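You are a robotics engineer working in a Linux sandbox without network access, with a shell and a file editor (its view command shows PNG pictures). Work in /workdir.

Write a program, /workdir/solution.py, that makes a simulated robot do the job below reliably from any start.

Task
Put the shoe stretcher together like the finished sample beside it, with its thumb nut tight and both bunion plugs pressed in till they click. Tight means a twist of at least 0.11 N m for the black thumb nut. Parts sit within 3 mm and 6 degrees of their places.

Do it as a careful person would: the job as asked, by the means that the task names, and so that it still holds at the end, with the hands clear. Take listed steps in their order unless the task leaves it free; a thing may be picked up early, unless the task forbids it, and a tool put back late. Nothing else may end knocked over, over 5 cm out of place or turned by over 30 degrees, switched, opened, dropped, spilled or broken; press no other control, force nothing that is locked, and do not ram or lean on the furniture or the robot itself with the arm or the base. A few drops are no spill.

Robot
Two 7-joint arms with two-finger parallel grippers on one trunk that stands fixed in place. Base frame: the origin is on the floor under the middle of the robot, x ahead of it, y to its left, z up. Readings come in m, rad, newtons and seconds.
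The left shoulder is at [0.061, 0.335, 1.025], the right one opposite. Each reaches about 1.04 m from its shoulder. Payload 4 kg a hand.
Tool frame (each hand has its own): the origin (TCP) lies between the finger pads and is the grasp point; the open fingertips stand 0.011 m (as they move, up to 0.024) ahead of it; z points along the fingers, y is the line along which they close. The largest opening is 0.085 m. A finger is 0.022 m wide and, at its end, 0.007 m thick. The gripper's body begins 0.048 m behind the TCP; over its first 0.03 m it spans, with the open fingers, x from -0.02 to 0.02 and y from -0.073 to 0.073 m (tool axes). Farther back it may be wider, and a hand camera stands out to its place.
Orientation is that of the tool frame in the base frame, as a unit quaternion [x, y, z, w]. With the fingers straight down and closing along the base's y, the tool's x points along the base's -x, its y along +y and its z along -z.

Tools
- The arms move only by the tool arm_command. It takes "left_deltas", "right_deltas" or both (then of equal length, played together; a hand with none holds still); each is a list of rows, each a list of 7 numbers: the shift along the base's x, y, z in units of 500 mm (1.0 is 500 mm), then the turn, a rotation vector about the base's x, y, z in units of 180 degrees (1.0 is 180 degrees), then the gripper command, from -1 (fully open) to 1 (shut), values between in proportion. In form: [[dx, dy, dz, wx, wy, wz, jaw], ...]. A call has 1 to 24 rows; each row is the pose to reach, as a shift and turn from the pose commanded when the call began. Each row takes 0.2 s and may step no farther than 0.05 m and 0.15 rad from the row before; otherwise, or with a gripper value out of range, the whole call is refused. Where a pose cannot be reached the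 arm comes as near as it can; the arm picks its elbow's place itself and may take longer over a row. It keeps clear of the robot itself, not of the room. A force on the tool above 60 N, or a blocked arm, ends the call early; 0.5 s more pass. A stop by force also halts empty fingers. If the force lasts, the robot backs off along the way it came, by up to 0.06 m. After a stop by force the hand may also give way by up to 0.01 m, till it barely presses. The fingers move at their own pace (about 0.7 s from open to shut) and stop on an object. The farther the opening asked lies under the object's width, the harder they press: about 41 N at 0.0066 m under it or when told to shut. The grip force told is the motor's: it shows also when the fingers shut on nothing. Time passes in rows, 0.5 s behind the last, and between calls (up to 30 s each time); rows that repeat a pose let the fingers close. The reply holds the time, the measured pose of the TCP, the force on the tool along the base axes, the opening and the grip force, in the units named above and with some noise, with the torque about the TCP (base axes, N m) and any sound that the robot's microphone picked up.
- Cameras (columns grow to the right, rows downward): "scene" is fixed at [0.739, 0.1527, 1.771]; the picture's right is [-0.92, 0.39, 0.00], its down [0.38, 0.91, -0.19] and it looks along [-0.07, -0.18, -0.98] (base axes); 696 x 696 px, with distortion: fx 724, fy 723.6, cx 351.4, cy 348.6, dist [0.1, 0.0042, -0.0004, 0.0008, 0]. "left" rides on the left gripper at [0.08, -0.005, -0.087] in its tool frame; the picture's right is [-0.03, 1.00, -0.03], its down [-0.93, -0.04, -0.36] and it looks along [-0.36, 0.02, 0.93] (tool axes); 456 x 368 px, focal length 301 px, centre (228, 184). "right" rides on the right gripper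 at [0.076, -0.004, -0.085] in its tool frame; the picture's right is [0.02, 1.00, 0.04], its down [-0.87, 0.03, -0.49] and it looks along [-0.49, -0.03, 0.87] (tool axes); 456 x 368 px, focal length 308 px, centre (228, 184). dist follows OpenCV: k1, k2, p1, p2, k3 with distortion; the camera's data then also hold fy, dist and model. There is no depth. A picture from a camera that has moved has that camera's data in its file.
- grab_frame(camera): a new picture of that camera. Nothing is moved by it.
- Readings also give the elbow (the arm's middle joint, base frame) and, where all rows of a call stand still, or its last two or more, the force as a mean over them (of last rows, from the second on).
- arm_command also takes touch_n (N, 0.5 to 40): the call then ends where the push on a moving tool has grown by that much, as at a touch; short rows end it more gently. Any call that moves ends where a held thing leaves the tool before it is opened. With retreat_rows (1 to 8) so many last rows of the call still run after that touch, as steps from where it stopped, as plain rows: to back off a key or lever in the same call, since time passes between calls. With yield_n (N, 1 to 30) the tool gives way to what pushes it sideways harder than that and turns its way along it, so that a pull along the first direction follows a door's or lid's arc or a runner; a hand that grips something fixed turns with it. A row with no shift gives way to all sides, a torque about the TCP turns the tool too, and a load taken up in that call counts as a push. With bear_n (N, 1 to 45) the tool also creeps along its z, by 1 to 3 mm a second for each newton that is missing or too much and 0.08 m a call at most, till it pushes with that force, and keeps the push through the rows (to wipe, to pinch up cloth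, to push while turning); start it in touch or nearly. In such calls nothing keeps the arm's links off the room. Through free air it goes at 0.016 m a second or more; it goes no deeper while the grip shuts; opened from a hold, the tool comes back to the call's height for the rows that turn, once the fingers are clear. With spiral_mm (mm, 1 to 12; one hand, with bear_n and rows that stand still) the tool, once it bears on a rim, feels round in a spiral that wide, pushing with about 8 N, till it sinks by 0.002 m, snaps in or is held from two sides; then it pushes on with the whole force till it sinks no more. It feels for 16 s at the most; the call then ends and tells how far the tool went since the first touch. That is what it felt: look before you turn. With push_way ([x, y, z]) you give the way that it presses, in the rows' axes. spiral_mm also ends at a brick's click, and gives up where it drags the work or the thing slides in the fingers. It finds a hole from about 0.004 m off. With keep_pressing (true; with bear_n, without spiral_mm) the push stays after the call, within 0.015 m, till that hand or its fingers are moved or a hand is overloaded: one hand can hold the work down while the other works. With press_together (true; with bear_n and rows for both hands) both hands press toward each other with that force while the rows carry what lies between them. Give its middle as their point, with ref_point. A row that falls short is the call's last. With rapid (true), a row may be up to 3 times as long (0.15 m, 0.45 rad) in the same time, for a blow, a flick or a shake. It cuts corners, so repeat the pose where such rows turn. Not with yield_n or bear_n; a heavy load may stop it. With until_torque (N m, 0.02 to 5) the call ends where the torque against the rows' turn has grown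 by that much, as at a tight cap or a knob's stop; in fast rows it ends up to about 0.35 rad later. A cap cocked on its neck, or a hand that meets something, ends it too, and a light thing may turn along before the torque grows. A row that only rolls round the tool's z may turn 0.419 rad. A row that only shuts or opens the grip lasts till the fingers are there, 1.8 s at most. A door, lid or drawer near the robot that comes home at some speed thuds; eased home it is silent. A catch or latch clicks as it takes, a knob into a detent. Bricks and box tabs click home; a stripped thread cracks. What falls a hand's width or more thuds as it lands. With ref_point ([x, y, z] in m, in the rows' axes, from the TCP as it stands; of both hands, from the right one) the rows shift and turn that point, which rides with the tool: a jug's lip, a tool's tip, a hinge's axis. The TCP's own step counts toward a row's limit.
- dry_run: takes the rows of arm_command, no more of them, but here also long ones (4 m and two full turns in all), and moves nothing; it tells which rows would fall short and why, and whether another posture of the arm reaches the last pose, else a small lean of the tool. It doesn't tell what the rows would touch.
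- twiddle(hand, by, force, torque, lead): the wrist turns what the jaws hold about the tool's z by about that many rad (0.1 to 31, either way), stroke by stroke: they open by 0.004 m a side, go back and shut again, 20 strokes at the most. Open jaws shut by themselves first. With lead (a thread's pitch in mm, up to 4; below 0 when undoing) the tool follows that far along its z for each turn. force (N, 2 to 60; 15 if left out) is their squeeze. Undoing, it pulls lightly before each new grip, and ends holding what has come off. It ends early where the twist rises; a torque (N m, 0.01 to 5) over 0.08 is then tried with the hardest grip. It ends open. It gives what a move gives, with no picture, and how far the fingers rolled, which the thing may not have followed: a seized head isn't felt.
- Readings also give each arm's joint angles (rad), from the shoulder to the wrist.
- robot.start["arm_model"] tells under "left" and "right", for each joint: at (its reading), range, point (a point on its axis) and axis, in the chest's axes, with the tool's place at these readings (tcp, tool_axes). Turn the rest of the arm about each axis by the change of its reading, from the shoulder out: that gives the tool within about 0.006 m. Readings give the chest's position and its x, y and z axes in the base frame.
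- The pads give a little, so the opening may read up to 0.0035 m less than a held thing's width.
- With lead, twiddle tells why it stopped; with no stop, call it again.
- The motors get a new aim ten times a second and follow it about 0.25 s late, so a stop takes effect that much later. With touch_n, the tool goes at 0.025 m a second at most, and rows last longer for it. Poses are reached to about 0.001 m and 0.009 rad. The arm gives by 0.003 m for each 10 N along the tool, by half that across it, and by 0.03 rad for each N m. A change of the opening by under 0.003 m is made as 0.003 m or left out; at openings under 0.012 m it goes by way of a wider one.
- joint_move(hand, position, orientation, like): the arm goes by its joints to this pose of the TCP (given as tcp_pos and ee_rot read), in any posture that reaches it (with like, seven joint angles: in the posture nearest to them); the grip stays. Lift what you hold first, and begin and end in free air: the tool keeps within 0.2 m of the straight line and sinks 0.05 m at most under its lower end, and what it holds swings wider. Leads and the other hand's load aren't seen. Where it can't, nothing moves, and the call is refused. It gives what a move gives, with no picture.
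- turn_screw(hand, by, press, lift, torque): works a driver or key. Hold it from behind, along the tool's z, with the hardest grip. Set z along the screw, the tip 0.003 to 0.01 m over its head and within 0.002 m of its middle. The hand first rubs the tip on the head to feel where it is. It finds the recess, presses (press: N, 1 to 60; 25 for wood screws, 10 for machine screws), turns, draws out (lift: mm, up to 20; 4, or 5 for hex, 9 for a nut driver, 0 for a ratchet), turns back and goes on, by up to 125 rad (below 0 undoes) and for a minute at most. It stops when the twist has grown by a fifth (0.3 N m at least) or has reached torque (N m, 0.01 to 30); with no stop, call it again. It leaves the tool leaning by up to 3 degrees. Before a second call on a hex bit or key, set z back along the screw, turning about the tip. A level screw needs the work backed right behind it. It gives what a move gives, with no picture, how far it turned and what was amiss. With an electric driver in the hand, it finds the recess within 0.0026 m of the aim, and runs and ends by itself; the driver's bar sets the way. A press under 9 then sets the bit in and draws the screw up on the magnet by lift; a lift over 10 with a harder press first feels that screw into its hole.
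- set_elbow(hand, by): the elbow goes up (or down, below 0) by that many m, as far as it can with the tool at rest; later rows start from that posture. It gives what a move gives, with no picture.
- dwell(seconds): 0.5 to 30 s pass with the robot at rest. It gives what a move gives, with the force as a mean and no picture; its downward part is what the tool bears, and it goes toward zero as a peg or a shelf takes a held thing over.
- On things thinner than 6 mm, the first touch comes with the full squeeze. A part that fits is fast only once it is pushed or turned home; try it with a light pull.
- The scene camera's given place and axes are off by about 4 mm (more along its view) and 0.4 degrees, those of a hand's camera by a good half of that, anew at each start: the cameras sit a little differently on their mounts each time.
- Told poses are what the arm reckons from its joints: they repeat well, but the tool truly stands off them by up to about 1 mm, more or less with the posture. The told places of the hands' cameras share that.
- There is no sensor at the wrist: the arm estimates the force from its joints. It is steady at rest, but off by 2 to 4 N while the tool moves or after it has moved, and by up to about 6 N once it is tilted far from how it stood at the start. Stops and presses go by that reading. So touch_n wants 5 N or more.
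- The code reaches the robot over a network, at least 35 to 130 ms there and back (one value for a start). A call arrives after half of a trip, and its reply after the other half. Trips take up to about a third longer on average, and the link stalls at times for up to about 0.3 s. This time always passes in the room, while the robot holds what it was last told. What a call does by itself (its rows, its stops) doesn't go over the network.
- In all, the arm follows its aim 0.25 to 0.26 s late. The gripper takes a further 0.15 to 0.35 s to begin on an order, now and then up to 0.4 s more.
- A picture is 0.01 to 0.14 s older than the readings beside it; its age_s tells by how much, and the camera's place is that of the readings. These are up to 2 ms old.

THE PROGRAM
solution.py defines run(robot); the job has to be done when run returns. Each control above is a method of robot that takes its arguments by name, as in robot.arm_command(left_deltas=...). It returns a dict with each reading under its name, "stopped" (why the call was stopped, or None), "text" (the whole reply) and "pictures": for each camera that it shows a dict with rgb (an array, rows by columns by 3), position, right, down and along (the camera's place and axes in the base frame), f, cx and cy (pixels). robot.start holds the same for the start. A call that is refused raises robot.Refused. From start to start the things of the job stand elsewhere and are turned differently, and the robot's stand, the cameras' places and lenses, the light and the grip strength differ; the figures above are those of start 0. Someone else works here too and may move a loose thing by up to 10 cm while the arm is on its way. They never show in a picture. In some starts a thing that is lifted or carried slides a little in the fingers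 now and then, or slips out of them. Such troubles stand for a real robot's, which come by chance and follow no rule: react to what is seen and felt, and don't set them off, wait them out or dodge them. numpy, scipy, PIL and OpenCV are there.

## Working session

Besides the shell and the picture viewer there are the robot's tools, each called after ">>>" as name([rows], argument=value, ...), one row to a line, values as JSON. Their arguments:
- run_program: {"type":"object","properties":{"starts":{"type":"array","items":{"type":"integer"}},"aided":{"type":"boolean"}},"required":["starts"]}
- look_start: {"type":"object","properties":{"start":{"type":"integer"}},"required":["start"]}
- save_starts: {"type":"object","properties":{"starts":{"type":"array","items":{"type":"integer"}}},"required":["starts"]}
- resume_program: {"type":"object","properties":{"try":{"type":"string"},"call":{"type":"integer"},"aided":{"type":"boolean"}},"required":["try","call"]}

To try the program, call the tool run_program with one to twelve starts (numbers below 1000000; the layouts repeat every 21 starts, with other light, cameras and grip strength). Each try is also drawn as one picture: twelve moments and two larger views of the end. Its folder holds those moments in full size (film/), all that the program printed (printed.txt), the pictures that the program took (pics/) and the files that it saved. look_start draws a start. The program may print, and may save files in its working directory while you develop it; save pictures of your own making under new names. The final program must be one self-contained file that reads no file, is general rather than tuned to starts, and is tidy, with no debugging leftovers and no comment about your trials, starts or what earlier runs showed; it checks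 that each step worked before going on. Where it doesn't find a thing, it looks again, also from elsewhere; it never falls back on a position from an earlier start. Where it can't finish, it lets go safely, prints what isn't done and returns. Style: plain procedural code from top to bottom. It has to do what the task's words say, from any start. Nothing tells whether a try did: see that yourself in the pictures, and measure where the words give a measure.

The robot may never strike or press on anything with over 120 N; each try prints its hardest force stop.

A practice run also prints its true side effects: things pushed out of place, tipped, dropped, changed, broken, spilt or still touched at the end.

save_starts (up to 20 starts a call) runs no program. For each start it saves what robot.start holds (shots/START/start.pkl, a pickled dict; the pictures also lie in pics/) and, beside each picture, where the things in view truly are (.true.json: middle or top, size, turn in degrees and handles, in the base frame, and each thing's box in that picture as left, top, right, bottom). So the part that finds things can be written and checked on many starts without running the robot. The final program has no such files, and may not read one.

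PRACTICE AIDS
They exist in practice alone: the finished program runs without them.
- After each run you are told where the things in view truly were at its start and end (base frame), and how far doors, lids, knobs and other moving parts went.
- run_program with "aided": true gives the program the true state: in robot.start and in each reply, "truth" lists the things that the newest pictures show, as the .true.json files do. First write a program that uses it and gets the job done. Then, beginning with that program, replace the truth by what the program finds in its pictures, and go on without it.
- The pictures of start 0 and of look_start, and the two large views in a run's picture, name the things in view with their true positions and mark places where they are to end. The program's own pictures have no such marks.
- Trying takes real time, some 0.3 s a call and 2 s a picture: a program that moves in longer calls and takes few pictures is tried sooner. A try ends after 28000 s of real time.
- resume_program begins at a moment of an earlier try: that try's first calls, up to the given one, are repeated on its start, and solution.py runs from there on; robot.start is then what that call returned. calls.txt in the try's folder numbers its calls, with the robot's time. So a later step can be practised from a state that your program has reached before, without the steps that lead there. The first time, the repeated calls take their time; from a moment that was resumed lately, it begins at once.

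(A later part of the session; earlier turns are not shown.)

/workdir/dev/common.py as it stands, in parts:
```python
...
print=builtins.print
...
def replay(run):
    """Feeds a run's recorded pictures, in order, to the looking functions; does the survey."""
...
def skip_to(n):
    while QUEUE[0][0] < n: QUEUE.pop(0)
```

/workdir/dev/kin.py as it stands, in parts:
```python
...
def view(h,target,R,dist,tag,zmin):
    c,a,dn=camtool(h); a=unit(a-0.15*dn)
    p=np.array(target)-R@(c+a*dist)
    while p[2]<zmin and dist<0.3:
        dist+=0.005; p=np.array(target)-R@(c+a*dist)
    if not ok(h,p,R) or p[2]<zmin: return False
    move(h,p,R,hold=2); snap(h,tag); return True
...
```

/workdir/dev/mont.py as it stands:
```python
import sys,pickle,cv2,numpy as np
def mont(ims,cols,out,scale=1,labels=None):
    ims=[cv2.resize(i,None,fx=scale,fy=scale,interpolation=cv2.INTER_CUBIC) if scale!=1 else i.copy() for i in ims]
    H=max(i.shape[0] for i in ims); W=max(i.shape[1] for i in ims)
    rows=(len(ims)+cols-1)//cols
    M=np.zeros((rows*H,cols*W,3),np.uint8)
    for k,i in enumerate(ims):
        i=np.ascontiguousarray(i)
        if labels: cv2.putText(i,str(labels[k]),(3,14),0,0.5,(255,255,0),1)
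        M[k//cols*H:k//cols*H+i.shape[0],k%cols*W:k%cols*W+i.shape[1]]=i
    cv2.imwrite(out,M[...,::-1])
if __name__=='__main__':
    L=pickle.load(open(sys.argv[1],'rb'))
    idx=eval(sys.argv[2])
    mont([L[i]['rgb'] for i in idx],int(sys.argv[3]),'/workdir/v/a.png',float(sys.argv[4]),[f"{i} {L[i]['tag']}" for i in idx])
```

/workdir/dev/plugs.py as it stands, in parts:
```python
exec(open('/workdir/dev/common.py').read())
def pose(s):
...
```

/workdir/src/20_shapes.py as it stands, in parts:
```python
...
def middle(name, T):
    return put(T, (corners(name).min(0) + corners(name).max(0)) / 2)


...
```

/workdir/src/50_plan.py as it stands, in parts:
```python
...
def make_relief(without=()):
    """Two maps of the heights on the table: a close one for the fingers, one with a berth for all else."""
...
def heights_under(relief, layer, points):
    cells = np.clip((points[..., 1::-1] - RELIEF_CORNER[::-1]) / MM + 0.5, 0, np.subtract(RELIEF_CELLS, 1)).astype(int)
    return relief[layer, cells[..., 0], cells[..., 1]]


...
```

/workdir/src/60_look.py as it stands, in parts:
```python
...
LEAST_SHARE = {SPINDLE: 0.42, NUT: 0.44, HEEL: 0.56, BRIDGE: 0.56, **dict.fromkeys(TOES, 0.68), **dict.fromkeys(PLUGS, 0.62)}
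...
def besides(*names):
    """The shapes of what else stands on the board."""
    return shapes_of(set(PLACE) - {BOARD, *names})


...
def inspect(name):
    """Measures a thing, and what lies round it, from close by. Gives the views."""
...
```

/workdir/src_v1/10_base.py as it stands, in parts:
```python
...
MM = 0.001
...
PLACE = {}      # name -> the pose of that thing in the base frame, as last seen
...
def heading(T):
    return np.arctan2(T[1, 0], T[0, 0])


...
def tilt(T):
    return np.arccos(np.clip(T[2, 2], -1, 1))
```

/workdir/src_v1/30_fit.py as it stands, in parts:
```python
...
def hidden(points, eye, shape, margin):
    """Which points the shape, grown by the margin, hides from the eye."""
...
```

View /workdir/v/a.png

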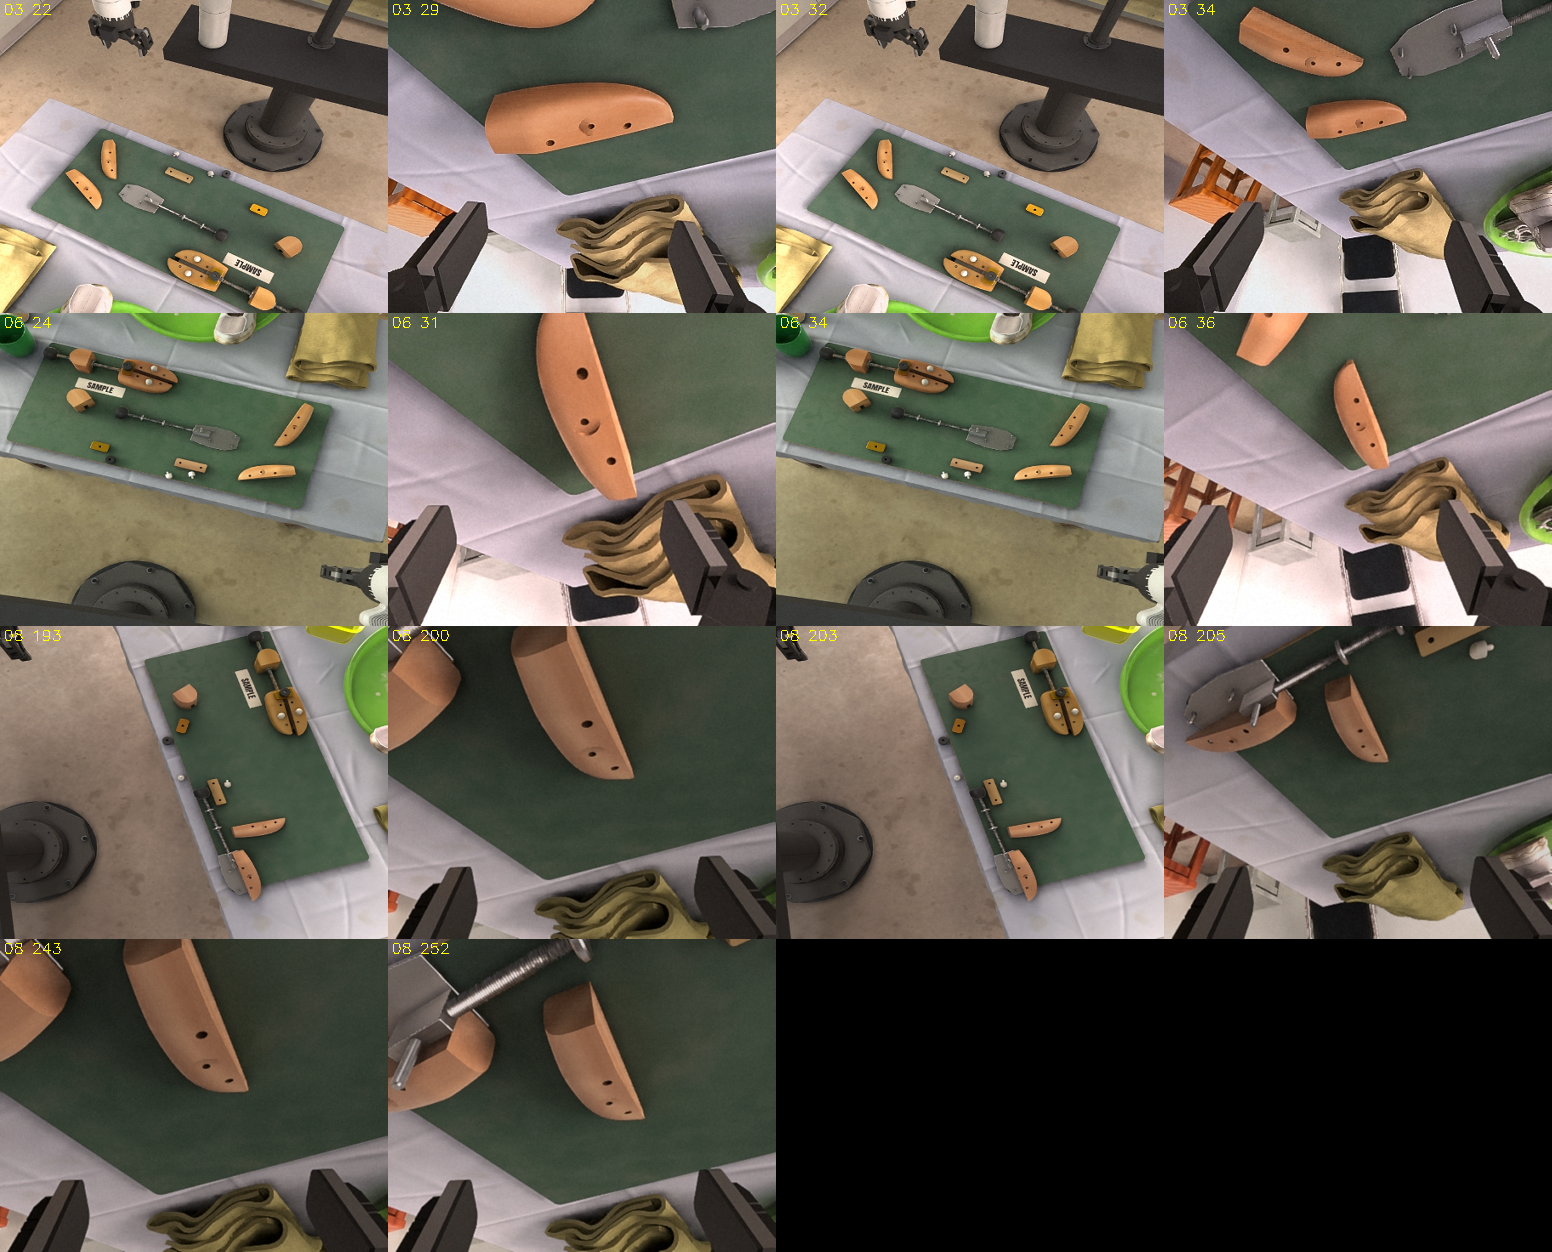

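```bash
cd /workdir && wc -l src/*.py && cat src/60_look.py
```

```text
   84 src/10_base.py
  187 src/20_shapes.py
  158 src/30_fit.py
  159 src/35_find.py
  149 src/40_arm.py
  418 src/50_plan.py
  355 src/60_look.py
  408 src/70_work.py
 1918 total
# ---------------------------------------------------------------- looking at things

ROUGH_HEIGHT = 0.73     # a table's height, as a first guess for the board's
PARKED_JOINTS = [-1.1, 0.8, -1.6, 1.9, 0.7, 1.5, 2.4]
# How well a thing has to show from afar and from close by. Bright steel and the black nut show few of their edges.
LEAST_MERIT = {SAMPLE: 0.38, SPINDLE: 0.35, NUT: 0.45, **dict.fromkeys(TOES, 0.62), **dict.fromkeys(PLUGS, 0.33)}
LEAST_SHARE = {SPINDLE: 0.42, NUT: 0.44, HEEL: 0.56, BRIDGE: 0.56, **dict.fromkeys(TOES, 0.68), **dict.fromkeys(PLUGS, 0.62)}


def park(hand):
    """Takes the hand out of the work and out of the scene camera's way."""
    goal = shift(0.38, 0.45 * SIDE[hand], 0.98) @ DOWN
    if apart(tool(hand), goal) > 0.02:
        try:
            travel(hand, goal) if BOARD in PLACE else move(hand, goal)
        except Trouble:
            play(hand, line_to(hand, shift(z=np.clip(0.95 - tool(hand)[2, 3], 0, 0.2)) @ tool(hand), 0.02))
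    if apart(tool(hand), goal) > 0.02 or np.abs(reading(hand, 'joint angles') - PARKED_JOINTS).max() > 1.2:
        call('joint_move', hand=hand, position=goal[:3, 3].tolist(), orientation=[0, 1, 0, 0], like=PARKED_JOINTS)


def free_way_for(hand):
    park('left' if hand == 'right' else 'right')


def nearer_hand(point):
    """Gives the hand that is nearer to the point, open and with the other one out of its way."""
    hand = min(SIDE, key=lambda hand: norm(point - shoulder(hand)) + 0.15 * norm(point - tool(hand)[:3, 3]))
    free_way_for(hand)
    open_wide(hand)
    return hand


def open_wide(hand):
    if STATE['opening'][hand] < FULL_OPENING:
        now = tool(hand)
        rise = safe_levels(hand, [now], make_relief(), FULL_OPENING)[0] - now[2, 3]
        if rise > 0:
            move(hand, shift(z=rise) @ now, 0.015)
        grip(hand, FULL_OPENING)


def vantage(hand, point, distance, views=()):
    """A pose in which the hand's camera faces the point, from another side than in the views so far."""
    mount = STATE['mount'][hand]
    aim = put(mount, unit([0, -0.15, 1]) * distance)
    poses = np.array([shift(*point) @ turn(z=yaw) @ DOWN @ turn(y=pitch) @ shift(*-aim)
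                      for yaw in np.arange(18) * PI / 9 for pitch in (-0.45, -0.1, 0.3, 0.6, 0.9)])
    eyes = (poses @ mount)[:, :3, 3]
    costs = strain(hand, poses) + [0.2 * norm(rotvec(T @ inv(tool(hand)))) for T in poses]
    costs += 40 * np.maximum(safe_levels(hand, poses, make_relief()) - poses[:, 2, 3], 0)
    for view in views:
        costs += 2 * np.exp(-2 * np.sum((unit(eyes - point) - unit(view['T'][:3, 3] - point)) ** 2, 1))
    if not np.isfinite(costs.min()):
        raise Trouble('the place is out of sight')
    return poses[costs.argmin()]


def views_round(hand, pose, spread):
    """Views from both sides of a pose and, last, from the pose itself or from as near over it as is safe."""
    views = []
    nearer = np.sign(pose[:3, 1] @ (tool(hand) - pose)[:3, 3] + 1e-9)
    for side in (nearer, -nearer, 0):
        if side == 0 or np.isfinite(strain(hand, shift(z=0.02) @ pose @ shift(y=side * spread), 1.04)):
            travel(hand, pose @ shift(y=side * spread))
            views.append(look(hand))
    return views


def scene_view():
    picture = call('grab_frame', camera='scene')['pictures']['scene']
    return make_view(picture, STATE['scene error'] @ told_camera(picture))


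def besides(*names):
    """The shapes of what else stands on the board."""
    return shapes_of(set(PLACE) - {BOARD, *names})


def lookalikes(name):
    """The shapes in whose place that thing is not sought. A plug may stand on the holder, a fallen part lie on the spindle."""
    spared = [name] + [HOLDER] * (name in PLUGS)
    if name not in STATE['tumbled'] or SPINDLE not in PLACE:
        return besides(*spared)
    return besides(SPINDLE, *spared) + [piece for part in STATE['built'] if MATERIALS[part] == MATERIALS[name]
                                        for piece in moved(SHAPE[part], PLACE[SPINDLE] @ seat(part))]


def covered(views, shape):
    return [dict(view, cover=view['cover'] + shape) for view in views]


def in_sight(view, name, T):
    return in_picture(view, project(view, put(T, corners(name)))).mean()


def forget_moved(view):
    """Drops the places at which the view no longer shows the thing."""
    for name in set(PLACE) - {BOARD, *PLUGS}:
        T, share, *_ = fit(covered([view], besides(name)), SHAPE[name], PLACE[name], [3 * MM, 3 * MM, 0, 0, 0, 0.03], (3, 2, 1, 1))
        if in_sight(view, name, T) > 0.6 and (share < 0.45 or apart(T, PLACE[name]) > 8 * MM):
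            STATE['last seen'][name] = PLACE.pop(name)


def note_bare_ends(view):
    """Notes each end of the table that shows in one plain colour, and so has nothing on it."""
    for end in (1, -1):
        points = put(PLACE[BOARD], grid(0.05, 0.1, 0.01).reshape(-1, 3) + [0.51 * end, 0.11, -0.012])
        seen = in_picture(view, project(view, points)) & ~hidden(points, view['T'][:3, 3], view['cover'], MM)
        tint = read_pixels(view['tint'], project(view, points[None]))[0, seen]
        if seen.mean() > 0.75 and np.mean(norm((tint - np.median(tint, 0)) * [1, 1, 0.2], axis=1) < 0.1) > 0.93:
            STATE['bare ends'].add(end)


def note_missing(view):
    """Looks in the view for every thing whose place is not known; first for the sample, whose parts look like the loose ones.

    Gives the doubtful sightings of fallen parts: (merit, name, pose).
    """
    doubtful = []
    for name in MATERIALS:
        if name in PLACE or name in STATE['built'] or name not in (SAMPLE, SPINDLE) and SAMPLE not in PLACE:
            continue
        for merit, T in search(view, name, lookalikes(name)):
            if name in PLACE or any(norm(middle(name, T)[:2] - point[:2]) < 0.015 for point in STATE['not at'].get(name, [])):
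                continue
            fallen, near = name in STATE['tumbled'], on_board(middle(name, T)[None], -0.03)
            if merit > (0.5 if may_have_rolled(name) else 0.25 if fallen and near else LEAST_MERIT.get(name, 0.5)):
                PLACE[name] = T
                STATE['measured'].discard(name)
            elif fallen and name in SEAT and merit > (0.22 if may_have_rolled(name) or not near else 0.1):
                doubtful.append((merit + 0.08 * near, name, T))
    return doubtful


def find(*wanted):
    """Brings the things' places up to date, and searches the table with the hands' cameras for wanted ones."""
    for hand in SIDE:
        park(hand)
    view = scene_view()
    forget_moved(view)
    note_bare_ends(view)
    doubtful = note_missing(view)
    spots = list(put(PLACE[BOARD], [(x, y, 0) for y in (0.07, -0.12) for x in (-0.2, -0.33, 0, 0.17, 0.33)]))
    spots.sort(key=lambda spot: bool(in_picture(view, project(view, spot), 90)))
    spots[:0] = [middle(name, STATE['last seen'][name]) for name in wanted if name not in PLACE and name in STATE['last seen']]
    if any(may_have_rolled(name) for name in wanted):
        spots += list(put(PLACE[BOARD], [(0.47, 0.1, 0), (0.47, -0.1, 0), (-0.47, -0.1, 0), (0.25, 0.19, 0), (0, 0.19, 0)]))
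    for spot in spots:
        missing = [name for name in wanted if name not in PLACE]
        if not missing:
            return
        hand = nearer_hand(spot)
        travel(hand, vantage(hand, spot, 0.26 if set(missing) <= set(PLUGS) else 0.36))
        doubtful += note_missing(look(hand))
    for _, name, T in sorted(doubtful, key=lambda sighting: -sighting[0]):
        if name in wanted:
            PLACE.setdefault(name, T)
    if not set(wanted) <= set(PLACE):
        STATE['not at'].clear()


def measure(views, name, starts):
    """The pose of a thing by close views, the share of its edges that they bear out, and the factor on its size."""
    views, lean = covered(views, besides(name)), 0 if name == SPINDLE else 0.15
    T, share, growth = best_fit(views, SHAPE[name], starts, [5 * MM] * 3 + [lean, lean, 0.15], (8, 5, 3, 2, 1.5, 1, 1),
                                growth=STATE['size doubt'])
    if lean and tilt(T) < 0.05:
        level = pose_change(shift(*middle(name, T)), np.r_[0, 0, 0, between(T[:3, 2], UP), 0]) @ T
        T, share, *_ = fit(views, SHAPE[name], level, [3 * MM] * 3 + [0, 0, 0.05], (1.5, 1, 1))
    return T, share, growth


def turned_in_place(name, T, ways):
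    return [shift(*(middle(name, T) - middle(name, way))) @ way for way in turn(z=heading(T)) @ np.array(ways)]


def other_ways(name, T):
    """Poses in which a small thing would take up the same room."""
    return [T] if name in TOES or name == SPINDLE else [T] + turned_in_place(name, T, ways_to_lie(name))


def nudged(name, T):
    """Poses a little off T, from which a fit may find a better match. A block that has tumbled is also rolled."""
    step = np.r_[[2.5 * MM] * 3, 0, 0, 5 * MM / np.ptp(corners(name), axis=0).max(), 0]
    poses = [pose_change(shift(*middle(name, T)), sign * step * np.eye(7)[axis]) @ T for axis in (0, 1, 2, 5) for sign in (1, -1)]
    return poses + [T @ turn(x=roll) for roll in (0.25, -0.25, 0.5, -0.5, 0.75, -0.75) if name in BLOCKS and tilt(T) > 0.3]


def tumbled_ways(view, name, T):
    """The likeliest poses of a fallen thing that shows in the view about where it would at T."""
    point = on_level(view['T'][:3, 3], middle(name, T), PLACE[BOARD][2, 3] + (0.025 if name in BLOCKS else 0.016))
    starts = turned_in_place(name, shift(*(point - middle(name, T))) @ T, ways_to_tumble(name))
    found = [fit([view], SHAPE[name], start, [0.012] * 3 + [0.3] * 3, (10, 7, 5, 3, 2, 1.5), shift(*point)) for start in starts]
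    return [result[0] for result in sorted(found, key=lambda result: -result[3])[:12]]


def inspect(name):
    """Measures a thing, and what lies round it, from close by. Gives the views."""
    point = middle(name, PLACE[name])
    hand, along = nearer_hand(point), put(inv(PLACE[BOARD]), point)[0]
    if abs(along) > 0.38 and np.sign(along) not in STATE['bare ends']:
        travel(hand, vantage(hand, put(PLACE[BOARD], [0.5 * np.sign(along), 0.1, 0]), 0.42))
        note_bare_ends(look(hand))
    views = views_round(hand, vantage(hand, point, 0.15 + 0.3 * np.ptp(corners(name), axis=0).max()), 0.045)
    T, share, _ = measure(views, name, other_ways(name, PLACE[name]))
    if share < 0.8:
        rough = [pose for _, pose in search(views[-1], name, lookalikes(name)) if norm(middle(name, pose) - point) < 0.13][:2]
        T, share, _ = measure(views, name, [T] + [way for pose in rough for way in other_ways(name, pose)])
        if share < min(LEAST_SHARE[name] + 0.15, 0.75) and name in SEAT:
            rough.append(PLACE[name])
            T, share, _ = measure(views, name, [T] + [way for pose in rough for way in tumbled_ways(views[-1], name, pose)])
    for _ in range(4):
        before = share
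        T, share, _ = measure(views, name, other_ways(name, T) + nudged(name, T))
        if share < before + 0.03:
            break
    points = put(T, bulk(name))
    afloat = np.min(points[:, 2] - heights_under(make_relief([name]), 0, points)) > 0.014
    buried = min(hidden(points, view['T'][:3, 3], besides(name), -MM).mean() for view in views) > 0.5
    if share < LEAST_SHARE[name] or buried or afloat and share < 0.75:
        STATE['last seen'][name] = PLACE.pop(name)
        STATE['not at'].setdefault(name, []).append(point)
        raise Trouble(f'the {name} is not where it seemed to be')
    if name in (BRIDGE, NUT) and tilt(T) > PI / 2:
        T = T @ upside_down(name)
    if name in PLUGS or name == NUT:
        T = shift(*T[:3, 3]) @ turn(z=np.arctan2(T[1, 2], T[0, 2])) @ turn(y=tilt(T))
    PLACE[name] = T
    STATE['measured'].add(name)
    for other in set(PLACE) - {name, SPINDLE, *PLUGS}:
        if other == BOARD or in_sight(views[-1], other, PLACE[other]) > 0.4:
            leeway = [3 * MM, 3 * MM, 0, 0, 0, 0.003] if other == BOARD else [3 * MM, 3 * MM, MM, 0, 0, 0.05]
            T, share, *_ = fit(covered(views, besides(other)), SHAPE[other], PLACE[other], leeway)
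            if share > 0.6:
                PLACE[other] = shift(z=(PLACE[other] - T)[2, 3]) @ T
    return views


def size_up():
    """Finds the board and all on it, the cameras' true places, the board's height and the parts' size."""
    STATE.update({'size doubt': 0.025, 'scene error': np.eye(4)})
    PLACE.clear()
    make_shapes(1.0)
    for hand in SIDE:
        park(hand)
        calibrate(hand)
    PLACE[BOARD] = find_board(scene_view(), ROUGH_HEIGHT)
    find(SPINDLE)
    need(SPINDLE)
    views = inspect(SPINDLE)
    for _ in range(3):
        PLACE[SPINDLE], _, growth = measure(views, SPINDLE, [PLACE[SPINDLE]])
        make_shapes(STATE['size'] * growth)
    STATE['size doubt'] = 0.0
    spindle = PLACE[SPINDLE]
    for hand in SIDE:
        park(hand)
    view = scene_view()
    PLACE.clear()
    PLACE[BOARD] = find_board(view, spindle[2, 3])
    starts = [shift(x, y) @ spindle for x, y in itertools.product((-0.01, 0, 0.01), repeat=2)]
    seen, share, _ = best_fit([view], SHAPE[SPINDLE], starts, [0.01, 0.01, 0, 0, 0, 0.004])
    if share < LEAST_SHARE[SPINDLE]:
        raise Trouble('the spindle has been moved')
    STATE['scene error'] = spindle @ inv(seen)
    PLACE.update({BOARD: STATE['scene error'] @ PLACE[BOARD], SPINDLE: spindle})
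    find(SAMPLE)
    need(SAMPLE)
    find(*MATERIALS)


def need(*names):
    for name in names:
        if name not in PLACE:
            STATE['tumbled'].add(name)
            raise Trouble(f'the {name} is nowhere to be seen')


def fit_spindle(views, part, start, leeway):
    """The spindle's pose as it counts for that part. The toe blocks have play on their pins, so a plug goes by its own one."""
    if part not in PLUGS:
        return fit(views, SHAPE[SPINDLE], start, leeway, (8, 5, 3, 2, 1.5, 1, 1))[:2]
    own = list(TOES)[PLUGS.index(part)]
    rest = [piece for other in STATE['built'] if other != own for piece in moved(SHAPE[other], start @ seat(other))]
    T, share, *_ = fit(covered(views, rest), SHAPE[own], start @ seat(own), leeway, (5, 3, 2, 1.5, 1, 1))
    return T @ inv(seat(own)), share


def sight_spindle(views, part):
    """Brings the spindle's place up to date from close views; a single view does not tell its height."""
    views, T = covered(views, besides(SPINDLE)), PLACE[SPINDLE]
    if views[1:]:
        starts = [T] + [T @ shift(x, y) for x, y in itertools.product((-2.5 * MM, 2.5 * MM), repeat=2)]
        T, share = max((fit_spindle(views, SPINDLE, start, [3 * MM, 3 * MM, 1.5 * MM, 0, 0, 0.03]) for start in starts),
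                       key=lambda found: found[1])
        if part in PLUGS:
            T = fit_spindle(views, part, T, [MM, MM, MM, 0, 0, 0.02])[0]
    else:
        T, share = fit_spindle(views, part, T, [2 * MM, 2 * MM, 0, 0, 0, 0.005])
    if share < LEAST_SHARE[SPINDLE] - 0.05:
        STATE['last seen'][SPINDLE] = PLACE.pop(SPINDLE)
        raise Trouble('the spindle has been moved')
    PLACE[SPINDLE] = T


def views_of_seat(name):
    """Views from three sides of a part that was put on the spindle, each lined up with the rest of the work."""
    set_built([part for part in STATE['built'] if part != name])
    PLACE.setdefault(name, PLACE[SPINDLE] @ seat(name))
    point, views = middle(name, PLACE[name]), []
    hand = nearer_hand(point)
    for _ in range(3):
        travel(hand, vantage(hand, point, 0.135 + 0.4 * np.ptp(corners(name), axis=0).max(), views))
        views.append(look(hand))
    sight_spindle(views, name)
    for view in views:
        seen = fit_spindle(covered([view], besides(SPINDLE)), name, PLACE[SPINDLE], [0.5 * MM] * 3 + [0] * 3)[0]
        view['T'] = PLACE[SPINDLE] @ inv(seen) @ view['T']
    return views


def off_seat(name):
    """Looks at a part that was put on the spindle, and gives its pose as seen from its seat."""
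    views = views_of_seat(name)
    home = PLACE[SPINDLE] @ seat(name)
    shape = SHAPE[name][:1] if name in PLUGS else SHAPE[name]
    yaws = (0, 0.3, -0.3) if name == BRIDGE else (0,)
    starts = [shift(z=z * MM) @ home @ turn(z=yaw) for z in np.linspace(0, MEETS[name], 4) for yaw in yaws]
    PLACE[name], share, _ = best_fit(covered(views, besides(name)), shape, starts, [3 * MM] * 3 + [0.1] * 3)
    if share < LEAST_SHARE[name]:
        askew = turned_in_place(name, shift(z=MEETS[name] * MM) @ home, [T for T in ways_to_tumble(name) if tilt(T) < 1.1])
        PLACE[name], share, _ = measure(views, name, [PLACE[name]] + askew)
    if share < LEAST_SHARE[name] - 0.04:
        STATE['last seen'][name] = PLACE.pop(name)
        STATE['tumbled'].add(name)
        raise Trouble(f'the {name} is not on the spindle')
    return inv(home) @ PLACE[name]


def nut_off_seat():
    error = off_seat(NUT)
    set_built(STATE['built'] + [NUT])
    return error


def bridge_angle():
    """Looks how far the bridge plate stands turned under the nut."""
    views = views_of_seat(BRIDGE)
    starts = [PLACE[SPINDLE] @ seat(BRIDGE) @ turn(z=yaw) for yaw in np.arange(-8, 8) * PI / 16]
    T = best_fit(covered(views, besides(BRIDGE)), SHAPE[BRIDGE], starts, [MM] * 3 + [0.02, 0.02, 0.1])[0]
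    set_built(STATE['built'] + [BRIDGE])
    return heading(inv(PLACE[SPINDLE]) @ T)
```

```bash
cd /workdir && cat dev/common.py && cat mk.sh && ls dev runs
```

```text
import sys,json,pickle,time,glob; sys.path[:0]=['/workdir/dev']
exec(''.join(open(f).read() for f in sorted(glob.glob('/workdir/src/*.py')))+open('/workdir/dev/hook.py').read())
print=builtins.print
from mont import mont
def shot(s):
    st=pickle.load(open(f'/workdir/shots/{s}/start.pkl','rb')); T={}
    for c in ('scene','left','right'):
        for t in json.load(open(f'/workdir/shots/{s}/pics/000_{c}.true.json'))['things']: T[(t['name'],tuple(t['centre']))]=t
    return st,list(T.values())
from PIL import Image
def load_state(run, n=None):
    f = sorted(glob.glob(f'/workdir/runs/{run}/state*.pkl'))[0] if n is None else f'/workdir/runs/{run}/state{n:04d}.pkl'
    S, P, H = pickle.load(open(f, 'rb')); STATE.update({'tumbled':set(),'failed grasps':[],'bare ends':set(),'clicked':False,**S}); PLACE.clear(); HELD.clear(); HELD.update(H)
    make_shapes(S['size']); set_built(S['built']); PLACE.update(P)
def pic(run, n, width=0.085):
    f = glob.glob(f'/workdir/runs/{run}/pics/{n:03d}_*.png')[0]; hand = f[:-4].split('_')[-1]
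    p = {k: np.array(v) if isinstance(v, list) else v for k, v in json.load(open(f[:-4] + '.json')).items()}; p['rgb'] = np.array(Image.open(f).convert('RGB'))
    if hand == 'scene': return make_view(p, STATE['scene error'] @ told_camera(p))
    T = told_camera(p) @ inv(STATE['told mount'][hand]); fingers = moved(finger_shape(width) + knuckle_shape(width), T)
    return dict(make_view(p, T @ STATE['mount'][hand]), tool=T, fingers=fingers, cover=fingers)
import re
def pics_between(run, a, b):
    grabs = [int(l.split()[0]) for l in open(f'/workdir/runs/{run}/calls.txt') if 'grab_frame' in l]
    files = [int(f.split('/')[-1].split('_')[0]) for f in glob.glob(f'/workdir/runs/{run}/pics/*.png')]
    return [f for c, f in zip(grabs, sorted(n for n in files if n)) if a < c <= b]
def state_before(run, c):
    load_state(run, max(n for n in (int(f[-8:-4]) for f in glob.glob(f'/workdir/runs/{run}/state*.pkl')) if n <= c))
def mounts_from(s):
    st = pickle.load(open(f'/workdir/shots/{s}/start.pkl', 'rb')); STATE['readings'] = st
    class R: start = st
    STATE['robot'] = R; g = globals(); keep = g['call']; g['call'] = lambda c, **a: st
    for hand in SIDE: calibrate(hand)
    g['call'] = keep
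def replay(run):
    """Feeds a run's recorded pictures, in order, to the looking functions; does the survey."""
    g = globals(); start = int(run.split('start')[1])
    STATE.update({'opening': dict.fromkeys(SIDE, FULL_OPENING), 'mount': {}, 'told mount': {}, 'built': [], 'measured': set(), 'tumbled': set(), 'last seen': {}, 'not at': {}, 'failed grasps': [], 'bare ends': set(), 'clicked': False})
    mounts_from(start)
    files = sorted((int(f.split('/')[-1].split('_')[0]), f[:-4].split('_')[-1]) for f in glob.glob(f'/workdir/runs/{run}/pics/*.png'))
    Q = g['QUEUE'] = [f for f in files if f[0]][2:]
    def nxt(scene):
        n, cam = Q.pop(0); assert (cam == 'scene') == scene, (n, cam); g['LAST'] = n; return pic(run, n)
    g.update(park=lambda h: None, calibrate=lambda h: None, travel=lambda *a: None, nearer_hand=lambda p: 'right', vantage=lambda *a: None,
             scene_view=lambda: nxt(True), look=lambda h: nxt(False), views_round=lambda *a: [nxt(False) for _ in range(3)])
    size_up()
def skip_to(n):
    while QUEUE[0][0] < n: QUEUE.pop(0)
#!/bin/bash
# mk.sh            -> final program;  mk.sh FILES -> program with dev files appended
cd /workdir; cat src/*.py "$@" > solution.py; python3 -m py_compile solution.py
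dev:
askew.py
awkward.py
base0.py
cal.pkl
col.py
common.py
ed.py
exp1.py
exp2.py
exp3.py
exp4.py
exp5.py
exp6.py
expbase.py
fitfinger.py
fitfinger2.py
fx.pkl
g.py
holds.py
hook.py
kin.py
l.sh
lint.py
log.sh
m.py
mont.py
nutfit.py
plugs.py
r1.py
r2.py
r3.py
r4.py
r5.py
r6.py
r7.py
r8.py
rect.py
s.sh
shapes.py
shapes2.py
shapes3.py
shares.py
slides.py
t1.py
t2.py
t3.py
t4.py
t4.sh
t5.py
t6.py
trace.py
vis0.py

runs:
003_start25
004_start0
005_start12
006_start12
006_start33
007_start19
007_start7
008_start19
009_start19
010_start19
011_start7
012_start7
013_start7
014_start7
015_start7
016_start19
017_start19
018_start19
019_start15
020_start15
020_start18
021_start18
021_start25
021_start5
021_start8
022_start0
022_start11
022_start3
022_start5
022_start6
022_start8
023_start11
023_start16
023_start24
023_start26
023_start36
023_start6
024_start1
024_start10
024_start13
024_start2
024_start27
024_start32
024_start36
024_start9
025_start46
025_start49
025_start54
025_start56
025_start59
025_start60
025_start61
025_start62
026_start42
026_start43
026_start44
026_start45
026_start47
026_start48
026_start49
026_start50
026_start51
026_start52
026_start53
026_start57
027_start1021
027_start10500
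027_start11551
027_start12602
027_start2104
027_start3157
027_start4212
027_start5264
027_start6317
027_start7368
027_start8419
027_start9470
028_start105009
028_start126010
028_start147011
028_start168015
028_start189016
028_start210004
028_start21003
028_start420018
028_start42005
028_start63006
028_start840007
028_start84008
029_start147011
030_start300006
030_start300007
030_start300008
030_start300009
030_start300010
030_start300011
030_start300012
030_start300013
030_start300014
030_start300017
030_start300038
030_start300059
031_start300015
031_start300016
031_start300018
031_start300019
031_start300020
031_start300021
031_start300022
031_start300023
031_start300024
031_start300025
031_start300026
031_start300031
032_start300010
032_start300011
032_start300013
032_start300019
032_start300022
032_start300025
033_start511001
033_start511002
033_start511003
033_start511004
033_start511005
033_start511006
033_start511007
033_start511008
033_start511009
033_start511010
033_start511011
033_start511012
035_start511002
035_start511003
035_start511004
035_start511005
035_start511006
035_start511007
035_start511008
035_start511009
035_start511010
035_start511012
036_start511006
037_start620001
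037_start620002
037_start620003
037_start620004
037_start620005
037_start620006
037_start620007
037_start620008
037_start620009
037_start620010
037_start620011
037_start620012
```

```bash
cd /workdir && cat > /tmp/a.py <<'EOF'
exec(open('/workdir/dev/common.py').read())
import inspect as I_
src=open('/workdir/src/60_look.py').read()
a=src.index('def inspect'); b=src.index('def size_up')
s=src[a:b].replace("    if share < LEAST_SHARE[name] or buried","    print('share',share,'buried',[round(hidden(points, view['T'][:3, 3], besides(name), -MM).mean(),2) for view in views],'afloat',np.min(points[:, 2] - heights_under(make_relief([name]), 0, points)), middle(name,T), tilt(T), heading(T)); globals()['VV']=views; globals()['TT']=T\n    if share < LEAST_SHARE[name] or buried")
s=s.replace("        before = share\n","        before = share; print('loop',share)\n")
exec(s)
run,n,name=sys.argv[1],int(sys.argv[2]),sys.argv[3]
replay(run); print(QUEUE[:14]); skip_to(n)
print({k:middle(k,v).round(3) for k,v in PLACE.items()})
try: inspect(name)
except Trouble as e: print(e)
EOF
cat runs/037_start620003/printed.txt | head; python3 /tmp/a.py 037_start620003 24 'long toe block'
```

```text
long toe block: the long toe block is not where it seemed to be
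long toe block: the long toe block is nowhere to be seen
The long toe block is in its place.
The short toe block is in its place.
The heel block is in its place.
The bridge plate is in its place.
The thumb nut is in its place.
The thumb nut stands a twist of 0.30 N m.
The first plug has clicked home.
second plug: the second plug has slid in the fingers
loop 0.6782837560861493
share 0.6800124712674084 buried [np.float64(0.0), np.float64(0.0), np.float64(0.0)] afloat -0.0004377987319192922 [ 0.756  -0.1825  0.7613] 1.4901161193847656e-08 -1.71876783804191
[(22, 'scene'), (24, 'right'), (27, 'right'), (29, 'right'), (32, 'scene'), (34, 'right'), (40, 'left'), (42, 'left'), (48, 'right'), (50, 'right'), (52, 'right'), (56, 'left'), (58, 'left'), (62, 'right')]
{'board': array([ 0.757, -0.148,  0.724]), 'spindle': array([ 0.756, -0.183,  0.761]), 'sample': array([0.899, 0.031, 0.762]), 'label': array([0.84 , 0.049, 0.73 ]), 'long toe block': array([ 0.766, -0.422,  0.749]), 'short toe block': array([ 0.659, -0.416,  0.749]), 'heel block': array([0.747, 0.12 , 0.754]), 'holder': array([ 0.634, -0.216,  0.734]), 'bridge plate': array([0.666, 0.02 , 0.734]), 'thumb nut': array([ 0.58 , -0.099,  0.724]), 'first plug': array([ 0.563, -0.256,  0.726]), 'second plug': array([ 0.599, -0.137,  0.737])}
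loop 0.6711269498436372
share 0.673112573405201 buried [np.float64(0.0), np.float64(0.0), np.float64(0.0)] afloat -0.00015168404642429412 [ 0.7656 -0.4228  0.7493] 1.4901161193847656e-08 1.0040992601370078
the long toe block is not where it seemed to be
```

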